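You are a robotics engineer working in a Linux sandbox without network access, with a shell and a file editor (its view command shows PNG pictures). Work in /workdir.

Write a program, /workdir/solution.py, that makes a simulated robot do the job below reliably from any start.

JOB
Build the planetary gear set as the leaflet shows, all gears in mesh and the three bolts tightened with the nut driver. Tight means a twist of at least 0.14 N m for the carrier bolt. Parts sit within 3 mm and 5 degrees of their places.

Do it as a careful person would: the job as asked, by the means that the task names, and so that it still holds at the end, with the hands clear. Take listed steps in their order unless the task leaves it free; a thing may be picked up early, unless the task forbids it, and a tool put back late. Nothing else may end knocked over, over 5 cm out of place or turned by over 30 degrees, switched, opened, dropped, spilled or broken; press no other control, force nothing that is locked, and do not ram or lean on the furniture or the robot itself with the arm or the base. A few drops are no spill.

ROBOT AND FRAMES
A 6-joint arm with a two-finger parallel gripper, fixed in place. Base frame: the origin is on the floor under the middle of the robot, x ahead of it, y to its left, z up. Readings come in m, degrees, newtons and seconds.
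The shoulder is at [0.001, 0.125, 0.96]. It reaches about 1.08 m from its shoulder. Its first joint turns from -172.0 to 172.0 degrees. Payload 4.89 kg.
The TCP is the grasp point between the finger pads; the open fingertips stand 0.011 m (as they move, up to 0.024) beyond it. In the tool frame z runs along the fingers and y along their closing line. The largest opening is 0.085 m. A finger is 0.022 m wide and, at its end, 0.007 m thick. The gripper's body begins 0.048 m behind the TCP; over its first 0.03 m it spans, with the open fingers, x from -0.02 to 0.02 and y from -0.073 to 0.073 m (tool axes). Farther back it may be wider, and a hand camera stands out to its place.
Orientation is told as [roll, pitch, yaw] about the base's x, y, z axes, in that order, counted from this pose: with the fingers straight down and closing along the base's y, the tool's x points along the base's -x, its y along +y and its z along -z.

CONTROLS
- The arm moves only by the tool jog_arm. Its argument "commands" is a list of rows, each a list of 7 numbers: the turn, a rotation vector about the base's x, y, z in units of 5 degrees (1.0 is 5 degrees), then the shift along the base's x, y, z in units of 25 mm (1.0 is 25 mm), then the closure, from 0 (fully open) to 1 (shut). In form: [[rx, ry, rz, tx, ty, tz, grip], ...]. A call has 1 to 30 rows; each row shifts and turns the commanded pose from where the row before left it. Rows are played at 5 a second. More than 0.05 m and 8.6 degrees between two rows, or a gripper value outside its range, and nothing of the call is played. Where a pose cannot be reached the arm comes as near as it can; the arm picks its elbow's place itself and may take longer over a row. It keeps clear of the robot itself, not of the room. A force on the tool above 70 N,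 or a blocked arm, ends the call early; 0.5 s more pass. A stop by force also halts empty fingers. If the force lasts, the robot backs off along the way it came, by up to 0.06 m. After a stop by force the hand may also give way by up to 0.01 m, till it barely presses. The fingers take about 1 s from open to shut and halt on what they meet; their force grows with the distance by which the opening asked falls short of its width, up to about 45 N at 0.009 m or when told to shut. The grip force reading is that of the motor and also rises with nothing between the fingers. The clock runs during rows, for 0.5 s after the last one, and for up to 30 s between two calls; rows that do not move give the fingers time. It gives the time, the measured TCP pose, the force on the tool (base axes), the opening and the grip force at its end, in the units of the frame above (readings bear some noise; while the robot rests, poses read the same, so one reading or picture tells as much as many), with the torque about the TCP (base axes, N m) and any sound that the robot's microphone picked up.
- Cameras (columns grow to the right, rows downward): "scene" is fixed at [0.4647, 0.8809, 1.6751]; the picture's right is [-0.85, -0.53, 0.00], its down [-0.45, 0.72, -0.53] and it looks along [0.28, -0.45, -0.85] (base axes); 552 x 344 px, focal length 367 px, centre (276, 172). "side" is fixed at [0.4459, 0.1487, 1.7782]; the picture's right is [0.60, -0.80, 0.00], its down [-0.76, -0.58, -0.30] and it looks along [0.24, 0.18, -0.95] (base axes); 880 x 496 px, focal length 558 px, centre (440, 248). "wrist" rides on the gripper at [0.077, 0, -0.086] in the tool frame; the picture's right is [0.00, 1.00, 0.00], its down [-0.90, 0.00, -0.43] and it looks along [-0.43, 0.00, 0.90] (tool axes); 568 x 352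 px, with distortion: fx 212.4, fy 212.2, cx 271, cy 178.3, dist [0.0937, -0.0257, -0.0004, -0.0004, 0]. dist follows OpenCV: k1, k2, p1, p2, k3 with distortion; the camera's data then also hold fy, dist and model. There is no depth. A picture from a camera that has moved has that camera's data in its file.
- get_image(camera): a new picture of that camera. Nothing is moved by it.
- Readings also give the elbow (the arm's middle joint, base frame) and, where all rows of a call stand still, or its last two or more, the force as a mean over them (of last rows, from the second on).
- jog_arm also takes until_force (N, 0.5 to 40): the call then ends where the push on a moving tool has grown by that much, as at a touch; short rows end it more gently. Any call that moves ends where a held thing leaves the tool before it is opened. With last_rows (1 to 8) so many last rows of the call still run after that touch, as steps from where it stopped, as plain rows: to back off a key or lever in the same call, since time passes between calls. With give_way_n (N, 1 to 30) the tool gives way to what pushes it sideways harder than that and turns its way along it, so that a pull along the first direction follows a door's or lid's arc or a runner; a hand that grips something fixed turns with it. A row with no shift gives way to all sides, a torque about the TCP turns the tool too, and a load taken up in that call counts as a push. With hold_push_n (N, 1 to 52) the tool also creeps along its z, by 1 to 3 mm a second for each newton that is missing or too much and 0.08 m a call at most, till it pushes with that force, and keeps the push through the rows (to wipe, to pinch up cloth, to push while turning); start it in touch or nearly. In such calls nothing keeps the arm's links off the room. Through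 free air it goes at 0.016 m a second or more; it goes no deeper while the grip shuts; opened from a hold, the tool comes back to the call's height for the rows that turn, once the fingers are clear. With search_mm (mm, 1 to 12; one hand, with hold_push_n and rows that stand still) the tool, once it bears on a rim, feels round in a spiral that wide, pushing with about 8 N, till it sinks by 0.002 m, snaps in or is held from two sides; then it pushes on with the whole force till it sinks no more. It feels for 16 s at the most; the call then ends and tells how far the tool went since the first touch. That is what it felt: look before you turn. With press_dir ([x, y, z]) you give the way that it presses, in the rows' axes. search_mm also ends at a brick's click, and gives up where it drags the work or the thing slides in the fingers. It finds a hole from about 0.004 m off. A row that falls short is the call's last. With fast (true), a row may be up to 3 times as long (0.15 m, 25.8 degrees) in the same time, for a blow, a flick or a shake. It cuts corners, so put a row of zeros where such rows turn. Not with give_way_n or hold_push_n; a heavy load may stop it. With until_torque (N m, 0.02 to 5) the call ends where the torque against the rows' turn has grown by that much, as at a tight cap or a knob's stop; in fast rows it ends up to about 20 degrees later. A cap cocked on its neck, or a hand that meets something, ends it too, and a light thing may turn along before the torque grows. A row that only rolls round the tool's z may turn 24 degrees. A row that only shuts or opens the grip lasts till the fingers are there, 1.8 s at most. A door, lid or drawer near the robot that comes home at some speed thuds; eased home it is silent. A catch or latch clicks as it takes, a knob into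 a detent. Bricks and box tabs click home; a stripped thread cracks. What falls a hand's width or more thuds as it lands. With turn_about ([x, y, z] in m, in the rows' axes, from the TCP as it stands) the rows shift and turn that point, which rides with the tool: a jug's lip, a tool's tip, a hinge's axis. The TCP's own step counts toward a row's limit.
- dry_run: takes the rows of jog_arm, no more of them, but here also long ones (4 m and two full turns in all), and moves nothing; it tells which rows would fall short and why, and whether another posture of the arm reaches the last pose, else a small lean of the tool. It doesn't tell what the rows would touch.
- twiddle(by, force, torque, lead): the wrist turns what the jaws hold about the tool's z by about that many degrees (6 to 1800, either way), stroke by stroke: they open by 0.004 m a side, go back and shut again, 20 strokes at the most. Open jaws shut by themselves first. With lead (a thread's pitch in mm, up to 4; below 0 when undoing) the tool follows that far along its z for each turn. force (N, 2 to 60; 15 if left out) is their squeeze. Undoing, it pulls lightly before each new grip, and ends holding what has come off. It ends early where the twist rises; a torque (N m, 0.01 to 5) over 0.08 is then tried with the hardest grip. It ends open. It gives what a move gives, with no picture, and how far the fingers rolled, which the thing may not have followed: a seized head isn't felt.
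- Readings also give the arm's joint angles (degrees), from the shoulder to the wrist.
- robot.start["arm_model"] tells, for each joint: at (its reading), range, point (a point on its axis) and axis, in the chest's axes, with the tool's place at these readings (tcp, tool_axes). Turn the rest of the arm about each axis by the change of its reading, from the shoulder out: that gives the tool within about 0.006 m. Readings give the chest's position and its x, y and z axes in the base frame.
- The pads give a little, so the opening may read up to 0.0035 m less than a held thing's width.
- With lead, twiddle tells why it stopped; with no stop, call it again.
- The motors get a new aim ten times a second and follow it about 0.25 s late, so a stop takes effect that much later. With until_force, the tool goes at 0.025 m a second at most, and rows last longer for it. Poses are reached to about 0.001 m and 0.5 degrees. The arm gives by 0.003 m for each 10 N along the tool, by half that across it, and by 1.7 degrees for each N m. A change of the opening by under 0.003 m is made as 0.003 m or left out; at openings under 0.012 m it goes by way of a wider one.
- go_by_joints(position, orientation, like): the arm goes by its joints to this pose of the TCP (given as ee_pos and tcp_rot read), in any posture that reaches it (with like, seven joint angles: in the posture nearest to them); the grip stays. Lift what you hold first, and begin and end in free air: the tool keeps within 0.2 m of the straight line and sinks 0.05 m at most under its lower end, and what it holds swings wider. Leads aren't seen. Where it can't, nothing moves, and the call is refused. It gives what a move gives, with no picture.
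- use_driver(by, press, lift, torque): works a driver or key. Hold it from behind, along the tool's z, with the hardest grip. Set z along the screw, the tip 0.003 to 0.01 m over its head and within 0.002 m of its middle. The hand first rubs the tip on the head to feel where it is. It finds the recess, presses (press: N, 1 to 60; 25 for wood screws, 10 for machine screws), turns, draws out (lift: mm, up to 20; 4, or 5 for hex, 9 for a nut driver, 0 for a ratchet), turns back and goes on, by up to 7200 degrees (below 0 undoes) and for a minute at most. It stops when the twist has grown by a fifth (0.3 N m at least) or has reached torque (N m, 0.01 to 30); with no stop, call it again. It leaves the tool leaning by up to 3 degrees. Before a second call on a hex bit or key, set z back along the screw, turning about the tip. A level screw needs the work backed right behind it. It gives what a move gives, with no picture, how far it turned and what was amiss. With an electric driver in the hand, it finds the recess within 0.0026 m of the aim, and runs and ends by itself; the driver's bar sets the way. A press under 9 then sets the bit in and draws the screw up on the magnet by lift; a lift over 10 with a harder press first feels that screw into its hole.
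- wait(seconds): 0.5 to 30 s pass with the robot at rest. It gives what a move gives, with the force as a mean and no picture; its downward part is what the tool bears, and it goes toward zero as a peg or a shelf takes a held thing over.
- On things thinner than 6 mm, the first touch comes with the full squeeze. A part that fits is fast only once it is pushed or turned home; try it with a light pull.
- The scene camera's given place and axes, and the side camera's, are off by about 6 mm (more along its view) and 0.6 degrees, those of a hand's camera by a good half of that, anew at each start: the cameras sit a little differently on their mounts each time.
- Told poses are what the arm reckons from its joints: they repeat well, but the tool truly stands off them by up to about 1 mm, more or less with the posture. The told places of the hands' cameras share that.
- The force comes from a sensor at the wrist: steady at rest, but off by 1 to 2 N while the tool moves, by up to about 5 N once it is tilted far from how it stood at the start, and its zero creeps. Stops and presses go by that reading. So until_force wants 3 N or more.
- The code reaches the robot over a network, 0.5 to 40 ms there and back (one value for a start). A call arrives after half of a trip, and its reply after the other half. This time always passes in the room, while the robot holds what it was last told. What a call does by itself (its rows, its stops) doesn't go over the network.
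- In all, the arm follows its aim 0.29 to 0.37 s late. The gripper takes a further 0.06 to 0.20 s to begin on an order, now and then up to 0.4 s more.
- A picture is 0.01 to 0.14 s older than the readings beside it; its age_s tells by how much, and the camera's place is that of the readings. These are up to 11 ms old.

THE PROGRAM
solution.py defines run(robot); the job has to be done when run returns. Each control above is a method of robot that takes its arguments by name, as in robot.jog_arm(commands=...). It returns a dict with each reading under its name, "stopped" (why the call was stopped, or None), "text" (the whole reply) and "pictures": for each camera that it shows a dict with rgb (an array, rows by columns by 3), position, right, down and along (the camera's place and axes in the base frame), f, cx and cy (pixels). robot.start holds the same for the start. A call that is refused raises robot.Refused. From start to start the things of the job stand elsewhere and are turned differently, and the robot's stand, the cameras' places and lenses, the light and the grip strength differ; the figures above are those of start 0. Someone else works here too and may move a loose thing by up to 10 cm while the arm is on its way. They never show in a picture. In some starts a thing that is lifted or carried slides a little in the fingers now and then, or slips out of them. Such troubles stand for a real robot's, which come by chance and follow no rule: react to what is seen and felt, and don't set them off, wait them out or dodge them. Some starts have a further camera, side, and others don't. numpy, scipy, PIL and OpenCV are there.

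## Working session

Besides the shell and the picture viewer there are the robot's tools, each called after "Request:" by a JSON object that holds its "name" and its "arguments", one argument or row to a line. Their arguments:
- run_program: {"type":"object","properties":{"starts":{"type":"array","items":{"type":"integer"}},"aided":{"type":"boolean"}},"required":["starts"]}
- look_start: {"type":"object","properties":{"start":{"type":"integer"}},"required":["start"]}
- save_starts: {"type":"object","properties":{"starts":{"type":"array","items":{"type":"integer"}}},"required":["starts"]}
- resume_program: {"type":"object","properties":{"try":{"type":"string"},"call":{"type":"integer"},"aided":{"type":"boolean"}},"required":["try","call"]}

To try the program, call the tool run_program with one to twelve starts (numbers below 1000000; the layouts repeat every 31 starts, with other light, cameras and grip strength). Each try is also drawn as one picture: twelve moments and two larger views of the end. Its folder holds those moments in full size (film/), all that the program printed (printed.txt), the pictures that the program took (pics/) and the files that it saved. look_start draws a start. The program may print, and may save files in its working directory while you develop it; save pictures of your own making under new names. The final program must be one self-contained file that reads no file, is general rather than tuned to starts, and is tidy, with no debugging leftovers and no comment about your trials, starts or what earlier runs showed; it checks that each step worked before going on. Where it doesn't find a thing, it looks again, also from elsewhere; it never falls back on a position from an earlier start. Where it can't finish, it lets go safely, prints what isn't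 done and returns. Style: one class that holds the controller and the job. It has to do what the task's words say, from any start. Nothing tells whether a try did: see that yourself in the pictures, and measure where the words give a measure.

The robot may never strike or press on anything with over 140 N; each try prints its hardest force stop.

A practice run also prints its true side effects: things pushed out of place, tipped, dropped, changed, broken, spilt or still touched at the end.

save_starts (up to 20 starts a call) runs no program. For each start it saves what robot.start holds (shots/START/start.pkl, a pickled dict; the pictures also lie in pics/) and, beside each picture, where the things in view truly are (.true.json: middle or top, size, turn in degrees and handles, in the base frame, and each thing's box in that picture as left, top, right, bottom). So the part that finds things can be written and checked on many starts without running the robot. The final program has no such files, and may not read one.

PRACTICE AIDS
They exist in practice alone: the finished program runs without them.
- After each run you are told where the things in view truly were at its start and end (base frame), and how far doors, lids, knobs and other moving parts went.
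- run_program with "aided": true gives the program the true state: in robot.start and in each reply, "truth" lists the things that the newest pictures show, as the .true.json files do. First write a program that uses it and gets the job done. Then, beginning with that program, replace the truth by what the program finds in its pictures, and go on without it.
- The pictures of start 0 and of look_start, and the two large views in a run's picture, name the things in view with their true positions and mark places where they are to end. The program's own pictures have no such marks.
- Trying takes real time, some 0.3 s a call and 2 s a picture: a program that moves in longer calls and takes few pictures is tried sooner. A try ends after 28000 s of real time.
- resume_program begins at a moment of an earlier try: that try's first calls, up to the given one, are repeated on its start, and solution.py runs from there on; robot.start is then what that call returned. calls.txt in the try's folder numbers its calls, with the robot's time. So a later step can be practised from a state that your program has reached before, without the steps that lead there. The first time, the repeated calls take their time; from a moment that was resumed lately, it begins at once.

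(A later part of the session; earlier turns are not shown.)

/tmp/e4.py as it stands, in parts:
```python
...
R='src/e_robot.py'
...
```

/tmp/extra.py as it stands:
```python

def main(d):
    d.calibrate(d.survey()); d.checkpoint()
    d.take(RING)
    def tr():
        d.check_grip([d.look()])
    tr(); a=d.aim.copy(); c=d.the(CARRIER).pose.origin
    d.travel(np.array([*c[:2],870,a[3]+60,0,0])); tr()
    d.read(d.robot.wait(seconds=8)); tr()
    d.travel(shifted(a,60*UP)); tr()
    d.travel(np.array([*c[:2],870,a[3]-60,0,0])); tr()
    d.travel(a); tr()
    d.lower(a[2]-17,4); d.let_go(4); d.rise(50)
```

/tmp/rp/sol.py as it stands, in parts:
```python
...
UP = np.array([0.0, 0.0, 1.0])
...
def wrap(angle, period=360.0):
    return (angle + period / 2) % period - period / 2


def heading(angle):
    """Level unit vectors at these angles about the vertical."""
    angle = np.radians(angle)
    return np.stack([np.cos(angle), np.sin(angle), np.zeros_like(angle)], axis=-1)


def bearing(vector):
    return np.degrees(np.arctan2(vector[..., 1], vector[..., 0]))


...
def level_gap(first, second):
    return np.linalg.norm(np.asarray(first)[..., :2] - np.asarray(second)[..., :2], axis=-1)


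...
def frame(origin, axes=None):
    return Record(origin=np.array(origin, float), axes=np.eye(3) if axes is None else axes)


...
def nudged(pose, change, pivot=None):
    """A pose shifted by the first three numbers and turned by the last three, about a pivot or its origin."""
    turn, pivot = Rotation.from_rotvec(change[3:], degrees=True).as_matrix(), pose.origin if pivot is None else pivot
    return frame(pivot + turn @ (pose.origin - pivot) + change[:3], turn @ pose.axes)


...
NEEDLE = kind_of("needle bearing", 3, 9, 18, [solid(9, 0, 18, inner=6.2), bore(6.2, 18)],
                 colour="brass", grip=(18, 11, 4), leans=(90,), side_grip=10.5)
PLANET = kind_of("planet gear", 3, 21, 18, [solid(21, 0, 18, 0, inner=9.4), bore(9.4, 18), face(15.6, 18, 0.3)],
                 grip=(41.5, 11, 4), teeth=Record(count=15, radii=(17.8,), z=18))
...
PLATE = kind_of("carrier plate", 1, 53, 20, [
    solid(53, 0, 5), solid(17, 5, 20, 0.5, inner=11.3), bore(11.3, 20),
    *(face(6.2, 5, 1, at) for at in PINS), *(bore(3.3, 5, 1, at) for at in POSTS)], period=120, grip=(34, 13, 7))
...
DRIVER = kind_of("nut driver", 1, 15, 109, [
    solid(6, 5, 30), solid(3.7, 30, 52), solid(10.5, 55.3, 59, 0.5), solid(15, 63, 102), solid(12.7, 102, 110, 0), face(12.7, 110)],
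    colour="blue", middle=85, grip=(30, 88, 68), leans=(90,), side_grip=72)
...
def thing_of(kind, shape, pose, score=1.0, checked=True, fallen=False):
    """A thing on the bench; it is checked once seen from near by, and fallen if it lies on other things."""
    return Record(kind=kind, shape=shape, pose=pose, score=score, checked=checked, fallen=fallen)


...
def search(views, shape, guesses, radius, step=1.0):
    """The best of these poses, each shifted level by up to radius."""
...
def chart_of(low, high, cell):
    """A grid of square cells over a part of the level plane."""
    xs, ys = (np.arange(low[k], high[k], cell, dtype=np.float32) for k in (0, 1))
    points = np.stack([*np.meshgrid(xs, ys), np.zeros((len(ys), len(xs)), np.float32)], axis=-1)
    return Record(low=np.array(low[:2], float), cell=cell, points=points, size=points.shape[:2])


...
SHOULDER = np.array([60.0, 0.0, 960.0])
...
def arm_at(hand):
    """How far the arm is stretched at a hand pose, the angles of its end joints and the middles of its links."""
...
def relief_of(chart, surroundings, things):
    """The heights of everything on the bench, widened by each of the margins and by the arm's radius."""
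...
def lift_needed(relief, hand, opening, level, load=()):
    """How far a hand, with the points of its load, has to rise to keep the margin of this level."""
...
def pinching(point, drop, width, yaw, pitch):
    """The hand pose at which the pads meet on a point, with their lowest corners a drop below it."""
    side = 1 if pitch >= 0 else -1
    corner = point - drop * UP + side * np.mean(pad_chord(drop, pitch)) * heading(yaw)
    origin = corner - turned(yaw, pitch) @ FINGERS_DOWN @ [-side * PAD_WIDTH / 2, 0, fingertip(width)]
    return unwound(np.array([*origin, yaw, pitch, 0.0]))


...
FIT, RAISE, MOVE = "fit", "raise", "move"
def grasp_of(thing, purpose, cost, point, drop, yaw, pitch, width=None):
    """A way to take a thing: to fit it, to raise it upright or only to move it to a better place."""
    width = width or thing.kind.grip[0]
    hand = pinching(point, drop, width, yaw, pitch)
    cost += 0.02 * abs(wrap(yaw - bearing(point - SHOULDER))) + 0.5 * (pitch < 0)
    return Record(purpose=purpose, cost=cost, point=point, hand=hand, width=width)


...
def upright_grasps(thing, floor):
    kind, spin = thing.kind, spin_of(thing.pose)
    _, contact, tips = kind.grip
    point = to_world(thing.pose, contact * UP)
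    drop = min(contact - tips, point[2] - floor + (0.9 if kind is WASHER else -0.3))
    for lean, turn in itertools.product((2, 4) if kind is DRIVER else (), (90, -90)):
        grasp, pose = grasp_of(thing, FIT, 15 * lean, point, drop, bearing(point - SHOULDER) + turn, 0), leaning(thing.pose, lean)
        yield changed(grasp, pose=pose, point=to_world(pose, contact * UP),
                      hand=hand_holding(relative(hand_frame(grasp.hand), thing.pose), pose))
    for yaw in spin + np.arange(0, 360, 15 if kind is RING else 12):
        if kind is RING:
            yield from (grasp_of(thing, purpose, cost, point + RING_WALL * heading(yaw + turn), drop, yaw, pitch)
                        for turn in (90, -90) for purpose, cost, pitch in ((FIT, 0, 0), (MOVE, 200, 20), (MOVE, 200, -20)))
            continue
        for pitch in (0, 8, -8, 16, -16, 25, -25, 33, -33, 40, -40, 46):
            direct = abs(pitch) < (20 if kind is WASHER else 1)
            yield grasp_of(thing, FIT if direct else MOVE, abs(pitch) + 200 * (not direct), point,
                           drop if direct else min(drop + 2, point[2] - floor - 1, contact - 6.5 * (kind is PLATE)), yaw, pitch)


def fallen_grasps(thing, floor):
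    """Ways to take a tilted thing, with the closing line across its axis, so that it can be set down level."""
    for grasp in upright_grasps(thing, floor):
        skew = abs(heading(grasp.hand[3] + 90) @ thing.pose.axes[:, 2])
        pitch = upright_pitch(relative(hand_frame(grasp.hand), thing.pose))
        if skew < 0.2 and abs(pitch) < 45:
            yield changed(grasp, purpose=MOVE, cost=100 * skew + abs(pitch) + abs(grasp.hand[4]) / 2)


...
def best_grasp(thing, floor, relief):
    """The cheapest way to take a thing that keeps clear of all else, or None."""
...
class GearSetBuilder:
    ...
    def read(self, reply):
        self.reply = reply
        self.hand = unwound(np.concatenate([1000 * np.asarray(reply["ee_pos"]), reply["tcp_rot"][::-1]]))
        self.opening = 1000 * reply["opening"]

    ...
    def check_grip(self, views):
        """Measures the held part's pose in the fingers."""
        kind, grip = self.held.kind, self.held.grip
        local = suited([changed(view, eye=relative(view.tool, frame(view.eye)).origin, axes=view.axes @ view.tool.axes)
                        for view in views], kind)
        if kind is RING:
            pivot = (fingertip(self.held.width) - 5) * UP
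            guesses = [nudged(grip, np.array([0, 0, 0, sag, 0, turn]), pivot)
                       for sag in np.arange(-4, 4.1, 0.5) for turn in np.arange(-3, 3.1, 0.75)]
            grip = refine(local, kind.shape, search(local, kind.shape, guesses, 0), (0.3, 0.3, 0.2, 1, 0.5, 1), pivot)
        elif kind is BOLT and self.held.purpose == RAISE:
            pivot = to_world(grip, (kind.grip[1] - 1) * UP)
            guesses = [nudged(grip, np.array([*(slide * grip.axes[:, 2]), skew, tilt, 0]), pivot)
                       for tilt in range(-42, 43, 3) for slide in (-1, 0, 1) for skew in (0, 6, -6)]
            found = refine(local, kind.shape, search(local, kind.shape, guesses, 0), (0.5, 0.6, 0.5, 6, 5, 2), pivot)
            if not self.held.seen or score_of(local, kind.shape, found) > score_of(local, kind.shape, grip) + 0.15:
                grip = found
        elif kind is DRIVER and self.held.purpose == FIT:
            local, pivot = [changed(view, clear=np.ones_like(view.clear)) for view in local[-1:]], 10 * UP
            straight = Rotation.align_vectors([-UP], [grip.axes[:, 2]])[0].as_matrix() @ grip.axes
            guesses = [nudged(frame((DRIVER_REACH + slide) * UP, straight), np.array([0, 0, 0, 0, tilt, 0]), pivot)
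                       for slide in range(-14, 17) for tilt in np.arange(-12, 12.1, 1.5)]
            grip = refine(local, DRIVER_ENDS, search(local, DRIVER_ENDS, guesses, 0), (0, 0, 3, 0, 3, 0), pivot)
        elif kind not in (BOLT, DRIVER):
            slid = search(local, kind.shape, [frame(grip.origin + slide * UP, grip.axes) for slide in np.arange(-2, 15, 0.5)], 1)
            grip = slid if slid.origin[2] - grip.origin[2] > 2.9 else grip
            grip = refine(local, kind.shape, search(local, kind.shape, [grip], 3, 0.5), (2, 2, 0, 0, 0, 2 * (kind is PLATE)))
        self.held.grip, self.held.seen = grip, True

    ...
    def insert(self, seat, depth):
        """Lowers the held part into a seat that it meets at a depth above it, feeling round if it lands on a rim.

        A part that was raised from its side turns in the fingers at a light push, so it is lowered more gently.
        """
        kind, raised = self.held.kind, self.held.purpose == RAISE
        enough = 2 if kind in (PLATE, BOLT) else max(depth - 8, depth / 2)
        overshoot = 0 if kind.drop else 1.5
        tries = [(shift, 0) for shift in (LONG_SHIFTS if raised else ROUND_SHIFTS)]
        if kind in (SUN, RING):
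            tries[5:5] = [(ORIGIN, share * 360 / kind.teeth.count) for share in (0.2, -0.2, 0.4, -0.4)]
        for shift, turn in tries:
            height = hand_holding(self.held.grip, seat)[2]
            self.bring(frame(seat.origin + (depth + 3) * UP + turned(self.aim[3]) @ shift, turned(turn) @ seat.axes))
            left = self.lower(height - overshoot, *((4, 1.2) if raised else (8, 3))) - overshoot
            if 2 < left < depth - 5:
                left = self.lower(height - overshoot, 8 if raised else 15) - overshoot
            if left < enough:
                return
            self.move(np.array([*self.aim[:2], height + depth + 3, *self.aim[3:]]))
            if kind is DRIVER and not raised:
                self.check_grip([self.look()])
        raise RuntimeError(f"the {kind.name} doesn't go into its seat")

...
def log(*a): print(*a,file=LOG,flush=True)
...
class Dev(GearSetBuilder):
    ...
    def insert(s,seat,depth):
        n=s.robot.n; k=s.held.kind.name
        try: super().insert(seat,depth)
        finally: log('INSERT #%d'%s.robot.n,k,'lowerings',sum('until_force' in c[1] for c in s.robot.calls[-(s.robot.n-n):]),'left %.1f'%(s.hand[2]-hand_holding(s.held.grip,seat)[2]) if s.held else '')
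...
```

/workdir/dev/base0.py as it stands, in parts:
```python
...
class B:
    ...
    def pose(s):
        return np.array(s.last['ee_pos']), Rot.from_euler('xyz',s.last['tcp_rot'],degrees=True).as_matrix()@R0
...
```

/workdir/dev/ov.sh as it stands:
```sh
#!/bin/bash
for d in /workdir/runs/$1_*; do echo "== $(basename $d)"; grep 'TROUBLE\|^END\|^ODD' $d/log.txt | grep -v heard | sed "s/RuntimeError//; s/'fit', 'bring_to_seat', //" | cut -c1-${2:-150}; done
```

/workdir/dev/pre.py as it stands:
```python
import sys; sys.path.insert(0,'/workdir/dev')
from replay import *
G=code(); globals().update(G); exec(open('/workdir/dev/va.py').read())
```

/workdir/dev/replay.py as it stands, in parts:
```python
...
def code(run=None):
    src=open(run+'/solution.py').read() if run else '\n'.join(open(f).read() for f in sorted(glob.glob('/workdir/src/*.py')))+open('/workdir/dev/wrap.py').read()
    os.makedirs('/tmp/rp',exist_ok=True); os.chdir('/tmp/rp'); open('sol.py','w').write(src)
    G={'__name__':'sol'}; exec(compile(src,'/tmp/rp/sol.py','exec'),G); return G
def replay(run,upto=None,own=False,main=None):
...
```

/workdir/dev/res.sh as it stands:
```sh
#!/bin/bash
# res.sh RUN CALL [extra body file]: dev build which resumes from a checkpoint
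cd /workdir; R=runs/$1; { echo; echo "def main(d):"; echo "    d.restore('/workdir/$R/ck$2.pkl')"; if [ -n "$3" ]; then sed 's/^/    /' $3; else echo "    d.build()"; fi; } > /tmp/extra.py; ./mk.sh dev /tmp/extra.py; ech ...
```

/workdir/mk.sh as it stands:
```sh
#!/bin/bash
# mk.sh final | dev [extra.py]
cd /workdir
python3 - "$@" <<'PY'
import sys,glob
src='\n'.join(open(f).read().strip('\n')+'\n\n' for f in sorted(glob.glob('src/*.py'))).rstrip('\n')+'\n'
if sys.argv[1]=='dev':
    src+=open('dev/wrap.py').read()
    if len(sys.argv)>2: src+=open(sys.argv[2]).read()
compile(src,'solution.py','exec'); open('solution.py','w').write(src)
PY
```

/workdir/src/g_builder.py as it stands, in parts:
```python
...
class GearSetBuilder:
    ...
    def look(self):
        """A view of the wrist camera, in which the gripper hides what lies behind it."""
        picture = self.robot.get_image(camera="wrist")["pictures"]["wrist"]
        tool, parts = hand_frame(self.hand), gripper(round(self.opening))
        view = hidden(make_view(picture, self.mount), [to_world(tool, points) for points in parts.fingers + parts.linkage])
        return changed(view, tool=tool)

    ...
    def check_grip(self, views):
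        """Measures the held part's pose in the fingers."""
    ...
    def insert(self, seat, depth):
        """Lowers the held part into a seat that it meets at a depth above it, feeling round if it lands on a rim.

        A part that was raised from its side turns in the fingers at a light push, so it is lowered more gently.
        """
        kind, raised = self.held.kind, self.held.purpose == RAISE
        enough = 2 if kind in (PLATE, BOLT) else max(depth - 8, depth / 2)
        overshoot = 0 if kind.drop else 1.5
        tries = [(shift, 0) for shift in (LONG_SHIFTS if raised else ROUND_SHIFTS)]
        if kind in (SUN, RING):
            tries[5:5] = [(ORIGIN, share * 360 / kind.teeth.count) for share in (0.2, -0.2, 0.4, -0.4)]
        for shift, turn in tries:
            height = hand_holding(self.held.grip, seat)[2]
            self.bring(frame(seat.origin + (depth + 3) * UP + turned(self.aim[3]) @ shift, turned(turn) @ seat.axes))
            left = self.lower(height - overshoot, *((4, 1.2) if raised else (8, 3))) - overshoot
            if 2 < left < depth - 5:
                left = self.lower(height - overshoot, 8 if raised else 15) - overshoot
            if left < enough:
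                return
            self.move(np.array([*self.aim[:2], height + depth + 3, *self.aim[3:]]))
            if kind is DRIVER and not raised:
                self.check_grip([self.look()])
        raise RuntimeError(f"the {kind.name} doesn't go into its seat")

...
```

```bash
cd /workdir; cp -r src /tmp/src_031; cat > /tmp/e.py <<'E'
import sys; sys.path.insert(0,'dev'); from ed import *
sub('src/f_grasps.py','''                           drop if direct else min(drop + 2, point[2] - floor - 1, contact - 6.5 * (kind is PLATE)), yaw, pitch)
''','''                           drop if direct else min(drop + 2, point[2] - floor - 1, contact - 6.5 * (kind is PLATE)), yaw, pitch)
    if kind in (NEEDLE, PLANET):
        yield from stretched_grasps(thing, point, point[2] - floor - 1)


def stretched_grasps(thing, point, drop):
    """Ways to take a thing at the very end of the arm's reach, with only the leading corners of the pads."""
    for turn, pitch, short in itertools.product((0, -8), (46, 50, 54), (0, 4, 8, 11)):
        yaw = bearing(point - SHOULDER) + turn
        yield grasp_of(thing, MOVE, 200 + pitch + 5 * short, point - short * heading(yaw), drop, yaw, pitch)
''')
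sub('src/g_builder.py','''            if 2 < left < depth - 5:''','''            if 2 < left < depth - (1 if raised else 5):''')
sub('src/g_builder.py','''            slid = search(local, kind.shape, [frame(grip.origin + slide * UP, grip.axes) for slide in np.arange(-2, 15, 0.5)], 1)
            grip = slid if slid.origin[2] - grip.origin[2] > 2.9 else grip
''','''            guesses = [nudged(grip, np.array([0, 0, slide, 0, 0, turn]))
                       for slide in np.arange(-2, 15, 0.5) for turn in (range(-6, 7, 2) if kind is PLATE else (0,))]
            slid = search(local[-1:], kind.shape, guesses, 1)
            if slid.origin[2] - grip.origin[2] > 2.9:
                grip, local = slid, local[-1:]
''')
E
python3 /tmp/e.py; cat > /tmp/t.py <<'E'
exec(open('/workdir/dev/pre.py').read())
ch=chart_of((0,-600),(1300,1100),2.0); rel=relief_of(ch,np.full(ch.size,740,np.float32),[])
for r in range(1060,1092,4):
    t=thing_of(NEEDLE,NEEDLE.shape,frame(SHOULDER*[1,1,0]+r*heading(np.array(45.))+740*UP))
    g=best_grasp(t,740.01,rel); print(r,g and (round(g.cost),g.hand, level_gap(g.point,t.pose.origin).round(), arm_at(g.hand).span.round(1)))
E
python3 /tmp/t.py
cat > /tmp/rp1.py <<'E'
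import sys; sys.path.insert(0,'/workdir/dev')
import replay as R, os
run=sys.argv[1]
_m=os.makedirs
def code2(run=None):
    import glob
    src='\n'.join(open(f).read() for f in sorted(glob.glob('/workdir/src/*.py')))+open('/workdir/dev/wrap.py').read()
    d='/tmp/rp_'+sys.argv[1]; os.makedirs(d,exist_ok=True); os.chdir(d)
    G={'__name__':'sol'}; exec(compile(src,'sol.py','exec'),G); return G
R.code=code2
R.replay(run)
E
(for r in 031_start14 031_start125 031_start150 031_start21; do python3 /tmp/rp1.py $r; done) > /tmp/a.log 2>&1 &
(for r in 031_start129 031_start153 031_start154; do python3 /tmp/rp1.py $r; done) > /tmp/b.log 2>&1; wait; cat /tmp/a.log /tmp/b.log
```

```text
1060 (241, array([803.83, 743.2 , 767.39,  48.  , -40.  ,   0.  ]), np.float64(0.0), np.float64(811.9))
1064 (249, array([ 807.74,  744.36,  766.52, -120.  ,   46.  ,    0.  ]), np.float64(0.0), np.float64(810.0))
1068 None
1072 None
1076 None
1080 None
1084 None
1088 None
Traceback (most recent call last):
  File "sol.py", line 1455, in take
  File "sol.py", line 1819, in pick
  File "sol.py", line 1352, in pick
RuntimeError: the fingers missed the needle bearing

During handling of the above exception, another exception occurred:

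Traceback (most recent call last):
  File "/workdir/dev/replay.py", line 29, in g
    return with_rgb(r)
  File "/workdir/dev/replay.py", line 18, in with_rgb
    for p in r['pictures'].values(): p['rgb']=np.array(Image.open(p['file']).convert('RGB'))
                                                       ~~~~~~~~~~^^^^^^^^^^^
FileNotFoundError: [Errno 2] No such file or directory: '/workdir/runs/031_start14/pics/189_scene.png'
DIVERGED at 526 get_image jog_arm
Traceback (most recent call last):
  File "sol.py", line 1118, in move
  File "sol.py", line 1112, in follow
  File "sol.py", line 1100, in play
RuntimeError: the planet gear slipped out of the fingers

During handling of the above exception, another exception occurred:

Traceback (most recent call last):
  File "/workdir/dev/replay.py", line 29, in g
    return with_rgb(r)
  File "/workdir/dev/replay.py", line 18, in with_rgb
    for p in r['pictures'].values(): p['rgb']=np.array(Image.open(p['file']).convert('RGB'))
                                                       ~~~~~~~~~~^^^^^^^^^^^
FileNotFoundError: [Errno 2] No such file or directory: '/workdir/runs/031_start150/pics/228_scene.png'
Traceback (most recent call last):
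  File "sol.py", line 1455, in take
  File "sol.py", line 1819, in pick
  File "sol.py", line 1352, in pick
RuntimeError: the fingers missed the planet gear

During handling of the above exception, another exception occurred:

Traceback (most recent call last):
  File "/workdir/dev/replay.py", line 29, in g
    return with_rgb(r)
  File "/workdir/dev/replay.py", line 18, in with_rgb
    for p in r['pictures'].values(): p['rgb']=np.array(Image.open(p['file']).convert('RGB'))
                                                       ~~~~~~~~~~^^^^^^^^^^^
FileNotFoundError: [Errno 2] No such file or directory: '/workdir/runs/031_start21/pics/240_scene.png'
Traceback (most recent call last):
  File "sol.py", line 1152, in travel
  File "sol.py", line 1112, in follow
  File "sol.py", line 1100, in play
RuntimeError: the bolt slipped out of the fingers

During handling of the above exception, another exception occurred:

Traceback (most recent call last):
  File "/workdir/dev/replay.py", line 29, in g
    return with_rgb(r)
  File "/workdir/dev/replay.py", line 18, in with_rgb
    for p in r['pictures'].values(): p['rgb']=np.array(Image.open(p['file']).convert('RGB'))
                                                       ~~~~~~~~~~^^^^^^^^^^^
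FileNotFoundError: [Errno 2] No such file or directory: '/workdir/runs/031_start129/pics/403_scene.png'
Traceback (most recent call last):
  File "sol.py", line 1455, in take
  File "sol.py", line 1819, in pick
  File "sol.py", line 1352, in pick
RuntimeError: the fingers missed the needle bearing

During handling of the above exception, another exception occurred:

Traceback (most recent call last):
  File "/workdir/dev/replay.py", line 29, in g
    return with_rgb(r)
  File "/workdir/dev/replay.py", line 18, in with_rgb
    for p in r['pictures'].values(): p['rgb']=np.array(Image.open(p['file']).convert('RGB'))
                                                       ~~~~~~~~~~^^^^^^^^^^^
FileNotFoundError: [Errno 2] No such file or directory: '/workdir/runs/031_start153/pics/151_scene.png'
DIVERGED at 378 get_image jog_arm
```

```bash
cd /workdir; sed -i "s/for p in r\['pictures'\].values(): p\['rgb'\]=np.array(Image.open(p\['file'\]).convert('RGB'))/for p in r['pictures'].values(): p['rgb']=np.array(Image.open(p['file']).convert('RGB')) if os.path.exists(p['file']) else None/" dev/replay.py
cat > /tmp/t.py <<'E'
exec(open('/workdir/dev/pre.py').read())
ch=chart_of((0,-600),(1300,1100),2.0); rel=relief_of(ch,np.full(ch.size,740,np.float32),[])
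r=1085
point=SHOULDER*[1,1,0]+r*heading(np.array(45.))+751*UP
for turn in (-16,-8,0,8,16):
  for flip,pitch in ((0,-40),(0,-43),(180,46),(180,50),(180,54),(180,58)):
    yaw=45+turn+flip; h=pinching(point-11*heading(np.array(45.+turn)),10,18,yaw,pitch); a=arm_at(h)
    print(turn,pitch,round(a.span,1),'twist',round(a.twist),'lift',round(lift_needed(rel,h,24,0),1))
E
python3 /tmp/t.py
(for r in 031_start14 031_start150 031_start21; do python3 /tmp/rp1.py $r; done) > /tmp/a.log 2>&1 &
(for r in 031_start129 031_start153; do python3 /tmp/rp1.py $r; done) > /tmp/b.log 2>&1; wait; tail -n3 /tmp/a.log /tmp/b.log
for r in 14 125 129 150 153 154 21; do echo == $r; diff <(grep '^GRIP' runs/031_start$r/log.txt | grep -v 'bolt\|driver\|thrust' | cut -c1-170) <(grep '^GRIP' /tmp/rp_031_start$r/log.txt| grep -v 'bolt\|driver\|thrust'| cut -c1-170); done
```

```text
-16 -40 833.9 twist 8 lift -1.2
-16 -43 829.3 twist 8 lift -1.2
-16 46 825.5 twist -172 lift -1.2
-16 50 822.0 twist -173 lift -1.1
-16 54 820.3 twist -173 lift -1.1
-16 58 820.5 twist -174 lift 16.4
-8 -40 828.4 twist 1 lift -1.2
-8 -43 823.4 twist 1 lift -1.2
-8 46 819.3 twist -179 lift -1.2
-8 50 815.4 twist -179 lift -1.1
-8 54 813.3 twist -179 lift -1.1
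-8 58 813.1 twist -179 lift 17.0
0 -40 826.0 twist -7 lift -1.2
0 -43 820.8 twist -6 lift -1.2
0 46 816.6 twist 174 lift -1.2
0 50 812.4 twist 174 lift -1.1
0 54 810.2 twist 175 lift -1.1
0 58 809.9 twist 175 lift 16.6
8 -40 826.7 twist -14 lift -1.2
8 -43 821.5 twist -14 lift -1.2
8 46 817.3 twist 167 lift -1.2
8 50 813.2 twist 168 lift -1.1
8 54 811.0 twist 169 lift -1.1
8 58 810.8 twist 170 lift 15.2
16 -40 830.6 twist -22 lift -1.2
16 -43 825.5 twist -21 lift -1.2
16 46 821.4 twist 160 lift -1.2
16 50 817.5 twist 161 lift -1.1
16 54 815.5 twist 162 lift -1.1
16 58 815.6 twist 164 lift 12.6
==> /tmp/a.log <==
DIVERGED at 404 get_image jog_arm
The gear set is built and its bolts are tight.
DIVERGED at 520 get_image jog_arm

==> /tmp/b.log <==
DIVERGED at 478 get_image jog_arm
DIVERGED at 461 get_image jog_arm
== 14
14,15c14
< GRIP #398 carrier plate [ 0.15  0.56 30.46] change [0.02 0.54 0.  ] [ 0.    0.   -0.23] score 0.23 TRUE d=[-0.53 -0.56  6.44] tilt 0 dyaw 3.4
< GRIP #545 carrier plate [-0.1   0.51 29.56] change [-0.25  0.53  0.  ] [ 0.    0.   -0.13] score 0.81 TRUE d=[ 0.36  0.09 -0.56] tilt 0 dyaw 0.5
---
> GRIP #398 carrier plate [ 0.63  0.42 36.46] change [0.5 0.4 6. ] [0.   0.   3.24] score 0.75 TRUE d=[-0.48 -1.06  0.44] tilt 0 dyaw -0.1
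== 125
== 129
== 150
== 153
9c9
< GRIP #260 planet gear [-0.47 -0.04 29.15] change [-0.86  0.    3.  ] [0. 0. 0.] score 0.65 TRUE d=[ 0.59  1.84 -2.95] tilt 0 dyaw 0.4
---
> GRIP #260 planet gear [-0.37  0.11 29.15] change [-0.76  0.15  3.  ] [0. 0. 0.] score 0.66 TRUE d=[ 0.44  1.75 -2.95] tilt 0 dyaw 0.4
== 154
== 21
```

```bash
cd /workdir; cat > /tmp/e.py <<'E'
import sys; sys.path.insert(0,'dev'); from ed import *
sub('src/f_grasps.py','''    for turn, pitch, short in itertools.product((0, -8), (46, 50, 54), (0, 4, 8, 11)):
        yaw = bearing(point - SHOULDER) + turn
        yield grasp_of(thing, MOVE, 200 + pitch + 5 * short, point - short * heading(yaw), drop, yaw, pitch)
''','''    yaw = bearing(SHOULDER - point) + 14
    for pitch, short in itertools.product((48, 52), (0, 4, 8, 11, 14)):
        yield grasp_of(thing, MOVE, 200 + pitch + 5 * short, point + short * heading(yaw), drop, yaw, pitch)
''')
sub('src/g_builder.py','''            if kind is DRIVER and not raised:
                self.check_grip([self.look()])
''','''            if not raised and (kind is DRIVER or count % 4 == 1):
                self.check_grip([self.look()])
''')
sub('src/g_builder.py','''        for shift, turn in tries:''','''        for count, (shift, turn) in enumerate(tries):''')
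E
python3 /tmp/e.py; cat > /tmp/t.py <<'E'
exec(open('/workdir/dev/pre.py').read())
ch=chart_of((0,-600),(1300,1100),2.0); rel=relief_of(ch,np.full(ch.size,740,np.float32),[])
for r in range(1064,1092,3):
    t=thing_of(NEEDLE,NEEDLE.shape,frame(SHOULDER*[1,1,0]+r*heading(np.array(45.))+740*UP))
    g=best_grasp(t,740.01,rel); print(r,g and (round(g.cost),g.hand, level_gap(g.point,t.pose.origin).round(), arm_at(g.hand).span.round(1), arm_at(g.hand).twist.round(1)))
E
python3 /tmp/t.py; grep -h '^STOCK' runs/031_start124/log.txt | grep -o 'needle bearing[^;]*' | grep ' 76[0-9] ' | head -5; dev/res.sh 031_start124 154
```

```text
1064 (249, array([ 807.74,  744.36,  766.52, -120.  ,   46.  ,    0.  ]), np.float64(0.0), np.float64(810.0), np.float64(160.7))
1067 (251, array([ 809.66,  746.46,  765.18, -121.  ,   48.  ,    0.  ]), np.float64(0.0), np.float64(810.4), np.float64(162.2))
1070 (255, array([ 811.67,  748.4 ,  764.4 , -121.  ,   52.  ,    0.  ]), np.float64(0.0), np.float64(810.4), np.float64(163.3))
1073 (271, array([ 811.85,  747.28,  765.18, -121.  ,   48.  ,    0.  ]), np.float64(4.0), np.float64(812.5), np.float64(162.1))
1076 (275, array([ 813.85,  749.21,  764.4 , -121.  ,   52.  ,    0.  ]), np.float64(4.0), np.float64(812.5), np.float64(163.3))
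1079 (295, array([ 813.92,  747.9 ,  764.4 , -121.  ,   52.  ,    0.  ]), np.float64(8.0), np.float64(811.7), np.float64(163.2))
1082 (310, array([ 814.49,  747.45,  764.4 , -121.  ,   52.  ,    0.  ]), np.float64(11.0), np.float64(811.8), np.float64(163.2))
1085 (325, array([ 815.07,  747.  ,  764.4 , -121.  ,   52.  ,    0.  ]), np.float64(14.0), np.float64(811.9), np.float64(163.2))
1088 None
1091 None
needle bearing 0.65 [831 764 750] L0
needle bearing 0.69 [830 763 750] L0
needle bearing 0.64 [831 765 750] L0
needle bearing 0.66 [830 762 749] L0
needle bearing 0.65 [831 764 750] L0
runs/031_start124
```

```bash
cd /workdir; ./mk.sh dev; rm -rf runs/031_start{125,129,150,153,21}/pics; df -h /workdir | tail -1
```

```text
/dev/vda        252G  5.7G   76G   7% /
```

Request:
{"name": "run_program", "arguments": {
  "starts": [124,219,220,224,225,226,227,228],
  "aided": true
}}

```text
start 124: the program ran to its end; ended at 1715 s after 953 calls; force stops 0; side effects: none; picture: runs/032_start124/film.png
truly, at the start (base frame, m): planet carrier middle [0.804, 0.344, 0.757], turned -111.0 degrees; bronze thrust washer middle [0.738, 0.633, 0.759], turned -100.0 degrees; bronze thrust washer middle [0.73, 0.585, 0.759], turned -100.0 degrees; bronze thrust washer middle [0.721, 0.538, 0.759], turned -100.0 degrees; bronze thrust washer middle [0.712, 0.491, 0.759], turned -100.0 degrees; needle bearing middle [0.572, 0.698, 0.749], turned 82.0 degrees; planet gear middle [0.546, 0.06, 0.749], turned 40.0 degrees; needle bearing middle [0.771, 0.722, 0.749], turned 52.0 degrees; planet gear middle [0.682, 0.162, 0.749], turned 177.0 degrees; needle bearing middle [0.646, 0.334, 0.749], turned 68.0 degrees; planet gear middle [0.558, -0.008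, 0.749], turned -2.0 degrees; sun gear middle [0.612, 0.404, 0.768], turned 177.0 degrees; ring gear middle [0.791, 0.108, 0.756], turned -176.0 degrees; carrier plate middle [0.873, 0.687, 0.75], turned 52.0 degrees; thrust bearing middle [0.646, 0.236, 0.745], turned -107.0 degrees; carrier bolt middle [0.712, 0.806, 0.747], turned 50.0 degrees
truly, at the end (base frame, m): planet carrier middle [0.804, 0.344, 0.757], turned -111.0 degrees; bronze thrust washer middle [0.789, 0.305, 0.751], turned -74.0 degrees; bronze thrust washer middle [0.778, 0.376, 0.751], turned -37.0 degrees; bronze thrust washer middle [0.844, 0.351, 0.751], turned -180.0 degrees; bronze thrust washer middle [0.803, 0.344, 0.751], turned -110.0 degrees; needle bearing middle [0.778, 0.376, 0.761], turned 71.0 degrees; planet gear middle [0.844, 0.351, 0.761], turned -159.0 degrees; needle bearing middle [0.789, 0.306, 0.761], turned 46.0 degrees; planet gear middle [0.789, 0.305, 0.761], turned 176.0 degrees; needle bearing middle [0.844, 0.351, 0.761], turned 112.0 degrees; planet gear middle [0.778, 0.376, 0.761], turned 10.0 degrees; sun gear middle [0.804, 0.344, 0.78], turned 169.0 degrees; ring gear middle [0.804, 0.345, 0.766], turned 159.0 degrees; carrier plate middle [0.804, 0.344, 0.781], turned 9.0 degrees; thrust bearing middle [0.804, 0.345, 0.796], turned -102.0 degrees; carrier bolt middle [0.83, 0.312, 0.773], turned 115.0 degrees
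The gear set is built and its bolts are tight.

start 219: the program ran to its end; ended at 1369 s after 697 calls; force stops 0; side effects: none; picture: runs/032_start219/film.png
truly, at the start (base frame, m): planet carrier middle [0.67, 0.254, 0.757], turned 95.0 degrees; bronze thrust washer middle [0.698, 0.538, 0.759], turned -95.0 degrees; bronze thrust washer middle [0.694, 0.49, 0.759], turned -95.0 degrees; bronze thrust washer middle [0.69, 0.442, 0.759], turned -95.0 degrees; bronze thrust washer middle [0.685, 0.394, 0.759], turned -95.0 degrees; needle bearing middle [0.545, 0.499, 0.749], turned -78.0 degrees; planet gear middle [0.567, 0.115, 0.749], turned -10.0 degrees; needle bearing middle [0.581, 0.645, 0.749], turned -39.0 degrees; planet gear middle [0.866, 0.22, 0.749], turned -179.0 degrees; needle bearing middle [0.537, 0.254, 0.749], turned 140.0 degrees; planet gear middle [0.576, -0.145, 0.749], turned 84.0 degrees; sun gear middle [0.828, 0.333, 0.768], turned -174.0 degrees; ring gear middle [0.789, 0.036, 0.756], turned -25.0 degrees; carrier plate middle [0.83, 0.549, 0.75], turned -80.0 degrees; thrust bearing middle [0.626, 0.021, 0.745], turned 116.0 degrees; carrier bolt middle [0.535, 0.395, 0.747], turned -141.0 degrees
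truly, at the end (base frame, m): planet carrier middle [0.671, 0.254, 0.757], turned 95.0 degrees; bronze thrust washer middle [0.708, 0.237, 0.751], turned -174.0 degrees; bronze thrust washer middle [0.637, 0.23, 0.751], turned -126.0 degrees; bronze thrust washer middle [0.667, 0.295, 0.751], turned -78.0 degrees; bronze thrust washer middle [0.671, 0.254, 0.751], turned -142.0 degrees; needle bearing middle [0.637, 0.23, 0.761], turned -63.0 degrees; planet gear middle [0.667, 0.294, 0.761], turned -49.0 degrees; needle bearing middle [0.708, 0.236, 0.761], turned -84.0 degrees; planet gear middle [0.708, 0.237, 0.761], turned 143.0 degrees; needle bearing middle [0.667, 0.295, 0.761], turned 100.0 degrees; planet gear middle [0.638, 0.23, 0.761], turned 72.0 degrees; sun gear middle [0.671, 0.254, 0.78], turned -165.0 degrees; ring gear middle [0.671, 0.253, 0.766], turned -10.0 degrees; carrier plate middle [0.671, 0.253, 0.781], turned -25.0 degrees; thrust bearing middle [0.671, 0.253, 0.796], turned 132.0 degrees; carrier bolt middle [0.675, 0.212, 0.773], turned -145.0 degrees
The gear set is built and its bolts are tight.

start 220: the program ran to its end; ended at 1487 s after 711 calls; force stops 0; side effects: none; picture: runs/032_start220/film.png
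truly, at the start (base frame, m): planet carrier middle [0.783, 0.262, 0.757], turned 178.0 degrees; bronze thrust washer middle [0.618, 0.552, 0.759], turned -90.0 degrees; bronze thrust washer middle [0.618, 0.504, 0.759], turned -90.0 degrees; bronze thrust washer middle [0.618, 0.456, 0.759], turned -90.0 degrees; bronze thrust washer middle [0.618, 0.408, 0.759], turned -90.0 degrees; needle bearing middle [0.558, 0.329, 0.749], turned -16.0 degrees; planet gear middle [0.593, -0.068, 0.749], turned 86.0 degrees; needle bearing middle [0.511, 0.498, 0.749], turned 105.0 degrees; planet gear middle [0.496, 0.294, 0.749], turned -22.0 degrees; needle bearing middle [0.469, 0.443, 0.749], turned 78.0 degrees; planet gear middle [0.517, -0.142, 0.749], turned 116.0 degrees; sun gear middle [0.484, 0.573, 0.768], turned 33.0 degrees; ring gear middle [0.716, 0.068, 0.756], turned -39.0 degrees; carrier plate middle [0.744, 0.467, 0.75], turned 18.0 degrees; thrust bearing middle [0.5, 0.187, 0.745], turned -69.0 degrees; carrier bolt middle [0.777, 0.621, 0.747], turned 134.0 degrees
truly, at the end (base frame, m): planet carrier middle [0.783, 0.262, 0.757], turned 177.0 degrees; bronze thrust washer middle [0.802, 0.226, 0.751], turned -174.0 degrees; bronze thrust washer middle [0.742, 0.265, 0.751], turned -114.0 degrees; bronze thrust washer middle [0.806, 0.297, 0.751], turned -53.0 degrees; bronze thrust washer middle [0.783, 0.262, 0.751], turned -120.0 degrees; needle bearing middle [0.806, 0.297, 0.761], turned -35.0 degrees; planet gear middle [0.802, 0.226, 0.761], turned 152.0 degrees; needle bearing middle [0.802, 0.226, 0.761], turned 116.0 degrees; planet gear middle [0.742, 0.264, 0.761], turned -63.0 degrees; needle bearing middle [0.742, 0.265, 0.761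], turned 50.0 degrees; planet gear middle [0.805, 0.298, 0.761], turned -159.0 degrees; sun gear middle [0.783, 0.263, 0.78], turned -2.0 degrees; ring gear middle [0.783, 0.262, 0.766], turned 27.0 degrees; carrier plate middle [0.784, 0.262, 0.781], turned 57.0 degrees; thrust bearing middle [0.784, 0.262, 0.796], turned -72.0 degrees; carrier bolt middle [0.825, 0.26, 0.773], turned 158.0 degrees
The gear set is built and its bolts are tight.

start 224: the program ran to its end; ended at 1315 s after 651 calls; force stops 0; side effects: none; picture: runs/032_start224/film.png
truly, at the start (base frame, m): planet carrier middle [0.668, 0.349, 0.757], turned -99.0 degrees; bronze thrust washer middle [0.63, 0.657, 0.759], turned -100.0 degrees; bronze thrust washer middle [0.622, 0.61, 0.759], turned -100.0 degrees; bronze thrust washer middle [0.613, 0.563, 0.759], turned -100.0 degrees; bronze thrust washer middle [0.605, 0.515, 0.759], turned -100.0 degrees; needle bearing middle [0.551, 0.314, 0.749], turned -70.0 degrees; planet gear middle [0.522, 0.042, 0.749], turned 119.0 degrees; needle bearing middle [0.476, 0.498, 0.749], turned -6.0 degrees; planet gear middle [0.487, 0.14, 0.749], turned 104.0 degrees; needle bearing middle [0.472, 0.325, 0.749], turned -26.0 degrees; planet gear middle [0.495, 0.268, 0.749], turned -16.0 degrees; sun gear middle [0.802, 0.469, 0.768], turned -130.0 degrees; ring gear middle [0.703, 0.114, 0.756], turned -88.0 degrees; carrier plate middle [0.794, 0.625, 0.75], turned -79.0 degrees; thrust bearing middle [0.562, 0.173, 0.745], turned 167.0 degrees; carrier bolt middle [0.522, 0.437, 0.747], turned 27.0 degrees
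truly, at the end (base frame, m): planet carrier middle [0.668, 0.35, 0.757], turned -100.0 degrees; bronze thrust washer middle [0.662, 0.309, 0.751], turned -90.0 degrees; bronze thrust washer middle [0.636, 0.376, 0.751], turned -164.0 degrees; bronze thrust washer middle [0.706, 0.364, 0.751], turned -180.0 degrees; bronze thrust washer middle [0.668, 0.35, 0.751], turned -168.0 degrees; needle bearing middle [0.637, 0.376, 0.761], turned -59.0 degrees; planet gear middle [0.636, 0.376, 0.761], turned 140.0 degrees; needle bearing middle [0.661, 0.309, 0.761], turned 0.0 degrees; planet gear middle [0.707, 0.364, 0.761], turned 45.0 degrees; needle bearing middle [0.707, 0.364, 0.761], turned -45.0 degrees; planet gear middle [0.661, 0.309, 0.761], turned -28.0 degrees; sun gear middle [0.668, 0.35, 0.78], turned -141.0 degrees; ring gear middle [0.668, 0.351, 0.766], turned -100.0 degrees; carrier plate middle [0.668, 0.35, 0.781], turned -100.0 degrees; thrust bearing middle [0.668, 0.35, 0.796], turned -178.0 degrees; carrier bolt middle [0.701, 0.323, 0.773], turned 119.0 degrees
The gear set is built and its bolts are tight.

start 225: the program ran to its end; ended at 1317 s after 637 calls; force stops 0; side effects: none; picture: runs/032_start225/film.png
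truly, at the start (base frame, m): planet carrier middle [0.751, 0.272, 0.757], turned -116.0 degrees; bronze thrust washer middle [0.621, 0.574, 0.759], turned -104.0 degrees; bronze thrust washer middle [0.609, 0.528, 0.759], turned -104.0 degrees; bronze thrust washer middle [0.597, 0.481, 0.759], turned -104.0 degrees; bronze thrust washer middle [0.585, 0.435, 0.759], turned -104.0 degrees; needle bearing middle [0.476, 0.594, 0.749], turned 169.0 degrees; planet gear middle [0.493, 0.067, 0.749], turned -158.0 degrees; needle bearing middle [0.572, 0.262, 0.749], turned -132.0 degrees; planet gear middle [0.576, 0.203, 0.749], turned 72.0 degrees; needle bearing middle [0.469, 0.36, 0.749], turned 0.0 degrees; planet gear middle [0.725, -0.148, 0.749], turned 155.0 degrees; sun gear middle [0.7, 0.517, 0.768], turned 94.0 degrees; ring gear middle [0.629, 0.045, 0.756], turned 84.0 degrees; carrier plate middle [0.749, 0.682, 0.75], turned 132.0 degrees; thrust bearing middle [0.555, -0.115, 0.745], turned 17.0 degrees; carrier bolt middle [0.54, 0.311, 0.747], turned 61.0 degrees
truly, at the end (base frame, m): planet carrier middle [0.751, 0.272, 0.757], turned -116.0 degrees; bronze thrust washer middle [0.733, 0.234, 0.751], turned -102.0 degrees; bronze thrust washer middle [0.728, 0.306, 0.751], turned -179.0 degrees; bronze thrust washer middle [0.792, 0.274, 0.751], turned -119.0 degrees; bronze thrust washer middle [0.751, 0.271, 0.751], turned -107.0 degrees; needle bearing middle [0.733, 0.234, 0.761], turned 148.0 degrees; planet gear middle [0.791, 0.274, 0.761], turned -164.0 degrees; needle bearing middle [0.728, 0.306, 0.761], turned -158.0 degrees; planet gear middle [0.728, 0.306, 0.761], turned 52.0 degrees; needle bearing middle [0.792, 0.274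, 0.761], turned -11.0 degrees; planet gear middle [0.733, 0.234, 0.761], turned -116.0 degrees; sun gear middle [0.751, 0.271, 0.78], turned 84.0 degrees; ring gear middle [0.751, 0.271, 0.766], turned 132.0 degrees; carrier plate middle [0.752, 0.271, 0.781], turned 123.0 degrees; thrust bearing middle [0.751, 0.271, 0.796], turned 52.0 degrees; carrier bolt middle [0.709, 0.269, 0.773], turned 169.0 degrees
The gear set is built and its bolts are tight.

start 226: the program ran to its end; ended at 1517 s after 772 calls; force stops 0; side effects: none; picture: runs/032_start226/film.png
truly, at the start (base frame, m): planet carrier middle [0.705, 0.354, 0.757], turned 15.0 degrees; bronze thrust washer middle [0.679, 0.65, 0.759], turned -87.0 degrees; bronze thrust washer middle [0.681, 0.602, 0.759], turned -87.0 degrees; bronze thrust washer middle [0.683, 0.554, 0.759], turned -87.0 degrees; bronze thrust washer middle [0.685, 0.506, 0.759], turned -87.0 degrees; needle bearing middle [0.583, 0.425, 0.749], turned -148.0 degrees; planet gear middle [0.55, 0.335, 0.749], turned 23.0 degrees; needle bearing middle [0.54, 0.477, 0.749], turned 147.0 degrees; planet gear middle [0.621, 0.15, 0.749], turned -1.0 degrees; needle bearing middle [0.569, 0.526, 0.749], turned 124.0 degrees; planet gear middle [0.638, -0.13, 0.749], turned 163.0 degrees; sun gear middle [0.85, 0.503, 0.768], turned -97.0 degrees; ring gear middle [0.739, 0.107, 0.756], turned 92.0 degrees; carrier plate middle [0.858, 0.657, 0.75], turned 83.0 degrees; thrust bearing middle [0.566, 0.232, 0.745], turned 157.0 degrees; carrier bolt middle [0.537, 0.425, 0.747], turned 119.0 degrees
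truly, at the end (base frame, m): planet carrier middle [0.704, 0.355, 0.757], turned 16.0 degrees; bronze thrust washer middle [0.694, 0.315, 0.751], turned 49.0 degrees; bronze thrust washer middle [0.675, 0.383, 0.751], turned -163.0 degrees; bronze thrust washer middle [0.744, 0.366, 0.751], turned -48.0 degrees; bronze thrust washer middle [0.704, 0.355, 0.751], turned 10.0 degrees; needle bearing middle [0.743, 0.366, 0.761], turned -150.0 degrees; planet gear middle [0.693, 0.315, 0.761], turned 58.0 degrees; needle bearing middle [0.675, 0.384, 0.761], turned 142.0 degrees; planet gear middle [0.743, 0.366, 0.761], turned 62.0 degrees; needle bearing middle [0.694, 0.315, 0.761], turned 154.0 degrees; planet gear middle [0.675, 0.384, 0.761], turned -107.0 degrees; sun gear middle [0.704, 0.355, 0.78], turned -103.0 degrees; ring gear middle [0.703, 0.356, 0.766], turned 81.0 degrees; carrier plate middle [0.705, 0.355, 0.781], turned 136.0 degrees; thrust bearing middle [0.704, 0.355, 0.796], turned 170.0 degrees; carrier bolt middle [0.715, 0.395, 0.773], turned -125.0 degrees
The gear set is built and its bolts are tight.

start 227: the program ran to its end; ended at 1304 s after 640 calls; force stops 0; side effects: none; picture: runs/032_start227/film.png
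truly, at the start (base frame, m): planet carrier middle [0.831, 0.316, 0.757], turned 1.0 degrees; bronze thrust washer middle [0.642, 0.663, 0.759], turned -83.0 degrees; bronze thrust washer middle [0.647, 0.615, 0.759], turned -83.0 degrees; bronze thrust washer middle [0.653, 0.568, 0.759], turned -83.0 degrees; bronze thrust washer middle [0.659, 0.52, 0.759], turned -83.0 degrees; needle bearing middle [0.875, 0.503, 0.749], turned 145.0 degrees; planet gear middle [0.626, -0.014, 0.749], turned -76.0 degrees; needle bearing middle [0.532, 0.367, 0.749], turned 119.0 degrees; planet gear middle [0.6, 0.234, 0.749], turned 112.0 degrees; needle bearing middle [0.551, 0.53, 0.749], turned -83.0 degrees; planet gear middle [0.557, -0.005, 0.749], turned 32.0 degrees; sun gear middle [0.587, 0.367, 0.768], turned 86.0 degrees; ring gear middle [0.726, 0.125, 0.756], turned 15.0 degrees; carrier plate middle [0.837, 0.607, 0.75], turned 116.0 degrees; thrust bearing middle [0.52, 0.293, 0.745], turned 106.0 degrees; carrier bolt middle [0.726, 0.387, 0.747], turned 118.0 degrees
truly, at the end (base frame, m): planet carrier middle [0.831, 0.317, 0.757], turned 0.0 degrees; bronze thrust washer middle [0.81, 0.28, 0.751], turned -147.0 degrees; bronze thrust washer middle [0.81, 0.352, 0.751], turned 180.0 degrees; bronze thrust washer middle [0.872, 0.317, 0.751], turned -124.0 degrees; bronze thrust washer middle [0.831, 0.317, 0.751], turned -115.0 degrees; needle bearing middle [0.811, 0.281, 0.761], turned 138.0 degrees; planet gear middle [0.81, 0.352, 0.761], turned -71.0 degrees; needle bearing middle [0.872, 0.317, 0.761], turned 129.0 degrees; planet gear middle [0.81, 0.281, 0.761], turned 145.0 degrees; needle bearing middle [0.81, 0.352, 0.761], turned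 -164.0 degrees; planet gear middle [0.872, 0.317, 0.761], turned 96.0 degrees; sun gear middle [0.831, 0.317, 0.78], turned 81.0 degrees; ring gear middle [0.832, 0.316, 0.766], turned 53.0 degrees; carrier plate middle [0.831, 0.317, 0.781], turned 120.0 degrees; thrust bearing middle [0.831, 0.316, 0.796], turned 95.0 degrees; carrier bolt middle [0.789, 0.316, 0.773], turned 27.0 degrees
The gear set is built and its bolts are tight.

start 228: the program ran to its end; ended at 1284 s after 637 calls; force stops 0; side effects: none; picture: runs/032_start228/film.png
truly, at the start (base frame, m): planet carrier middle [0.63, 0.337, 0.757], turned -31.0 degrees; bronze thrust washer middle [0.665, 0.65, 0.759], turned -87.0 degrees; bronze thrust washer middle [0.668, 0.602, 0.759], turned -87.0 degrees; bronze thrust washer middle [0.67, 0.554, 0.759], turned -87.0 degrees; bronze thrust washer middle [0.673, 0.506, 0.759], turned -87.0 degrees; needle bearing middle [0.625, 0.738, 0.749], turned 165.0 degrees; planet gear middle [0.595, -0.007, 0.749], turned -70.0 degrees; needle bearing middle [0.768, 0.368, 0.749], turned -94.0 degrees; planet gear middle [0.815, 0.255, 0.749], turned -137.0 degrees; needle bearing middle [0.843, 0.362, 0.749], turned 56.0 degrees; planet gear middle [0.503, 0.034, 0.749], turned 158.0 degrees; sun gear middle [0.813, 0.462, 0.768], turned -174.0 degrees; ring gear middle [0.734, 0.115, 0.756], turned -102.0 degrees; carrier plate middle [0.801, 0.613, 0.75], turned -152.0 degrees; thrust bearing middle [0.739, -0.121, 0.745], turned -45.0 degrees; carrier bolt middle [0.741, 0.491, 0.747], turned 39.0 degrees
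truly, at the end (base frame, m): planet carrier middle [0.63, 0.337, 0.757], turned -31.0 degrees; bronze thrust washer middle [0.665, 0.316, 0.751], turned -160.0 degrees; bronze thrust washer middle [0.594, 0.317, 0.751], turned -149.0 degrees; bronze thrust washer middle [0.631, 0.378, 0.751], turned -87.0 degrees; bronze thrust washer middle [0.63, 0.337, 0.751], turned -78.0 degrees; needle bearing middle [0.665, 0.316, 0.761], turned 123.0 degrees; planet gear middle [0.594, 0.318, 0.761], turned 15.0 degrees; needle bearing middle [0.631, 0.378, 0.761], turned -55.0 degrees; planet gear middle [0.664, 0.316, 0.761], turned -127.0 degrees; needle bearing middle [0.594, 0.318, 0.761], turned 38.0 degrees; planet gear middle [0.631, 0.378, 0.761], turned -175.0 degrees; sun gear middle [0.63, 0.337, 0.78], turned -172.0 degrees; ring gear middle [0.629, 0.338, 0.766], turned -69.0 degrees; carrier plate middle [0.63, 0.337, 0.781], turned -151.0 degrees; thrust bearing middle [0.63, 0.337, 0.796], turned 13.0 degrees; carrier bolt middle [0.629, 0.295, 0.773], turned -166.0 degrees
The gear set is built and its bolts are tight.
```

```bash
cd /workdir; dev/ov.sh 032 140; cat > /tmp/rack.py <<'E'
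import glob,re,sys,numpy as np
for d in sorted(glob.glob('/workdir/runs/%s_*'%sys.argv[1])):
    L=open(d+'/log.txt').read().split('\n'); out=[]
    for i,l in enumerate(L):
        if l.startswith('MEASURE') and 'wooden' in l:
            zs=[];z0=None;prev=None
            for m in L[i+1:]:
                if m.startswith('INSERT'): break
                if not m.startswith('   #'): continue
                z=float(re.search(r't=\d+ \[(.*?)\]',m).group(1).split()[2])
                if 'until_force' in m:
                    if z0 is None: z0=prev
                    zs.append(('*' if "8}" in m else '')+'%.1f'%(z0-z-3))
                prev=z
            out.append(' '.join(zs[:12]))
    print(d[-12:],' | '.join(out))
E
cp /tmp/rack.py dev/rack.py; python3 dev/rack.py 032; grep -h '^INSERT' runs/032_*/log.txt | grep -v 'lowerings 1 ' | cut -c1-70
```

```text
== 032_start124
TROUBLE #652 ('the nut driver has shifted in the fingers') in ['tighten']
TROUBLE #811 ('the nut driver has shifted in the fingers') in ['tighten']
END real 4302s cpu 193s mem 358
== 032_start219
TROUBLE #154 ('the fingers missed the needle bearing') in ['take', 'pick', 'pick']
END real 3045s cpu 196s mem 363
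== 032_start220
TROUBLE #192 ('the fingers missed the planet gear') in ['take', 'pick', 'pick']
TROUBLE #288 ('there is no sun gear in sight that the fingers can take') in ['take']
END real 2940s cpu 218s mem 365
== 032_start224
ODD #384 {'the forearm leant on something, up to 13 N': ''}
ODD #386 {'the forearm leant on something, up to 14 N': ''}
END real 2978s cpu 159s mem 363
== 032_start225
END real 3327s cpu 150s mem 363
== 032_start226
TROUBLE #531 ('the nut driver has shifted in the fingers') in ['tighten']
END real 3515s cpu 189s mem 365
== 032_start227
END real 2814s cpu 154s mem 363
== 032_start228
END real 2891s cpu 154s mem 365
032_start124 8.4 | 10.5 | 0.6 0.5 0.5 3.2 *8.9
032_start219 9.0 | 8.2 | 8.7
032_start220 1.8 *9.0 | 1.2 *8.9 | 2.4 *9.4
032_start224 8.8 | 9.3 | 1.4 *9.5
032_start225 1.7 *9.4 | 8.8 | 1.8 *9.6
032_start226 8.8 | 8.3 | 9.2
032_start227 2.4 *9.2 | 9.0 | 1.5 *9.9
032_start228 9.1 | 0.1 1.0 1.3 *7.0 | 8.7
INSERT #289 ring gear lowerings 2 left 3.5
INSERT #449 bolt lowerings 5 left -0.8
INSERT #468 bolt lowerings 2 left -0.1
INSERT #827 nut driver lowerings 2 left -0.1
INSERT #326 ring gear lowerings 2 left 2.7
INSERT #508 bolt lowerings 2 left -0.1
INSERT #674 nut driver lowerings 6 left -0.6
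INSERT #420 bolt lowerings 2 left -1.0
INSERT #474 bolt lowerings 2 left -1.0
INSERT #529 bolt lowerings 2 left -0.8
INSERT #276 ring gear lowerings 2 left 3.7
INSERT #430 bolt lowerings 4 left -0.2
INSERT #472 bolt lowerings 2 left -1.5
INSERT #275 ring gear lowerings 2 left 3.6
INSERT #329 bolt lowerings 2 left -1.4
INSERT #411 bolt lowerings 2 left -1.8
INSERT #132 bronze washer lowerings 4 left 1.5
INSERT #334 ring gear lowerings 3 left 0.9
INSERT #514 bolt lowerings 2 left -0.2
INSERT #548 nut driver lowerings 2 left -0.5
INSERT #749 nut driver lowerings 3 left -0.7
INSERT #373 bolt lowerings 2 left -1.6
INSERT #452 bolt lowerings 2 left -1.5
INSERT #617 nut driver lowerings 2 left 0.1
INSERT #156 needle bearing lowerings 2 left -0.4
INSERT #305 ring gear lowerings 2 left 3.0
INSERT #417 bolt lowerings 4 left 1.2
```

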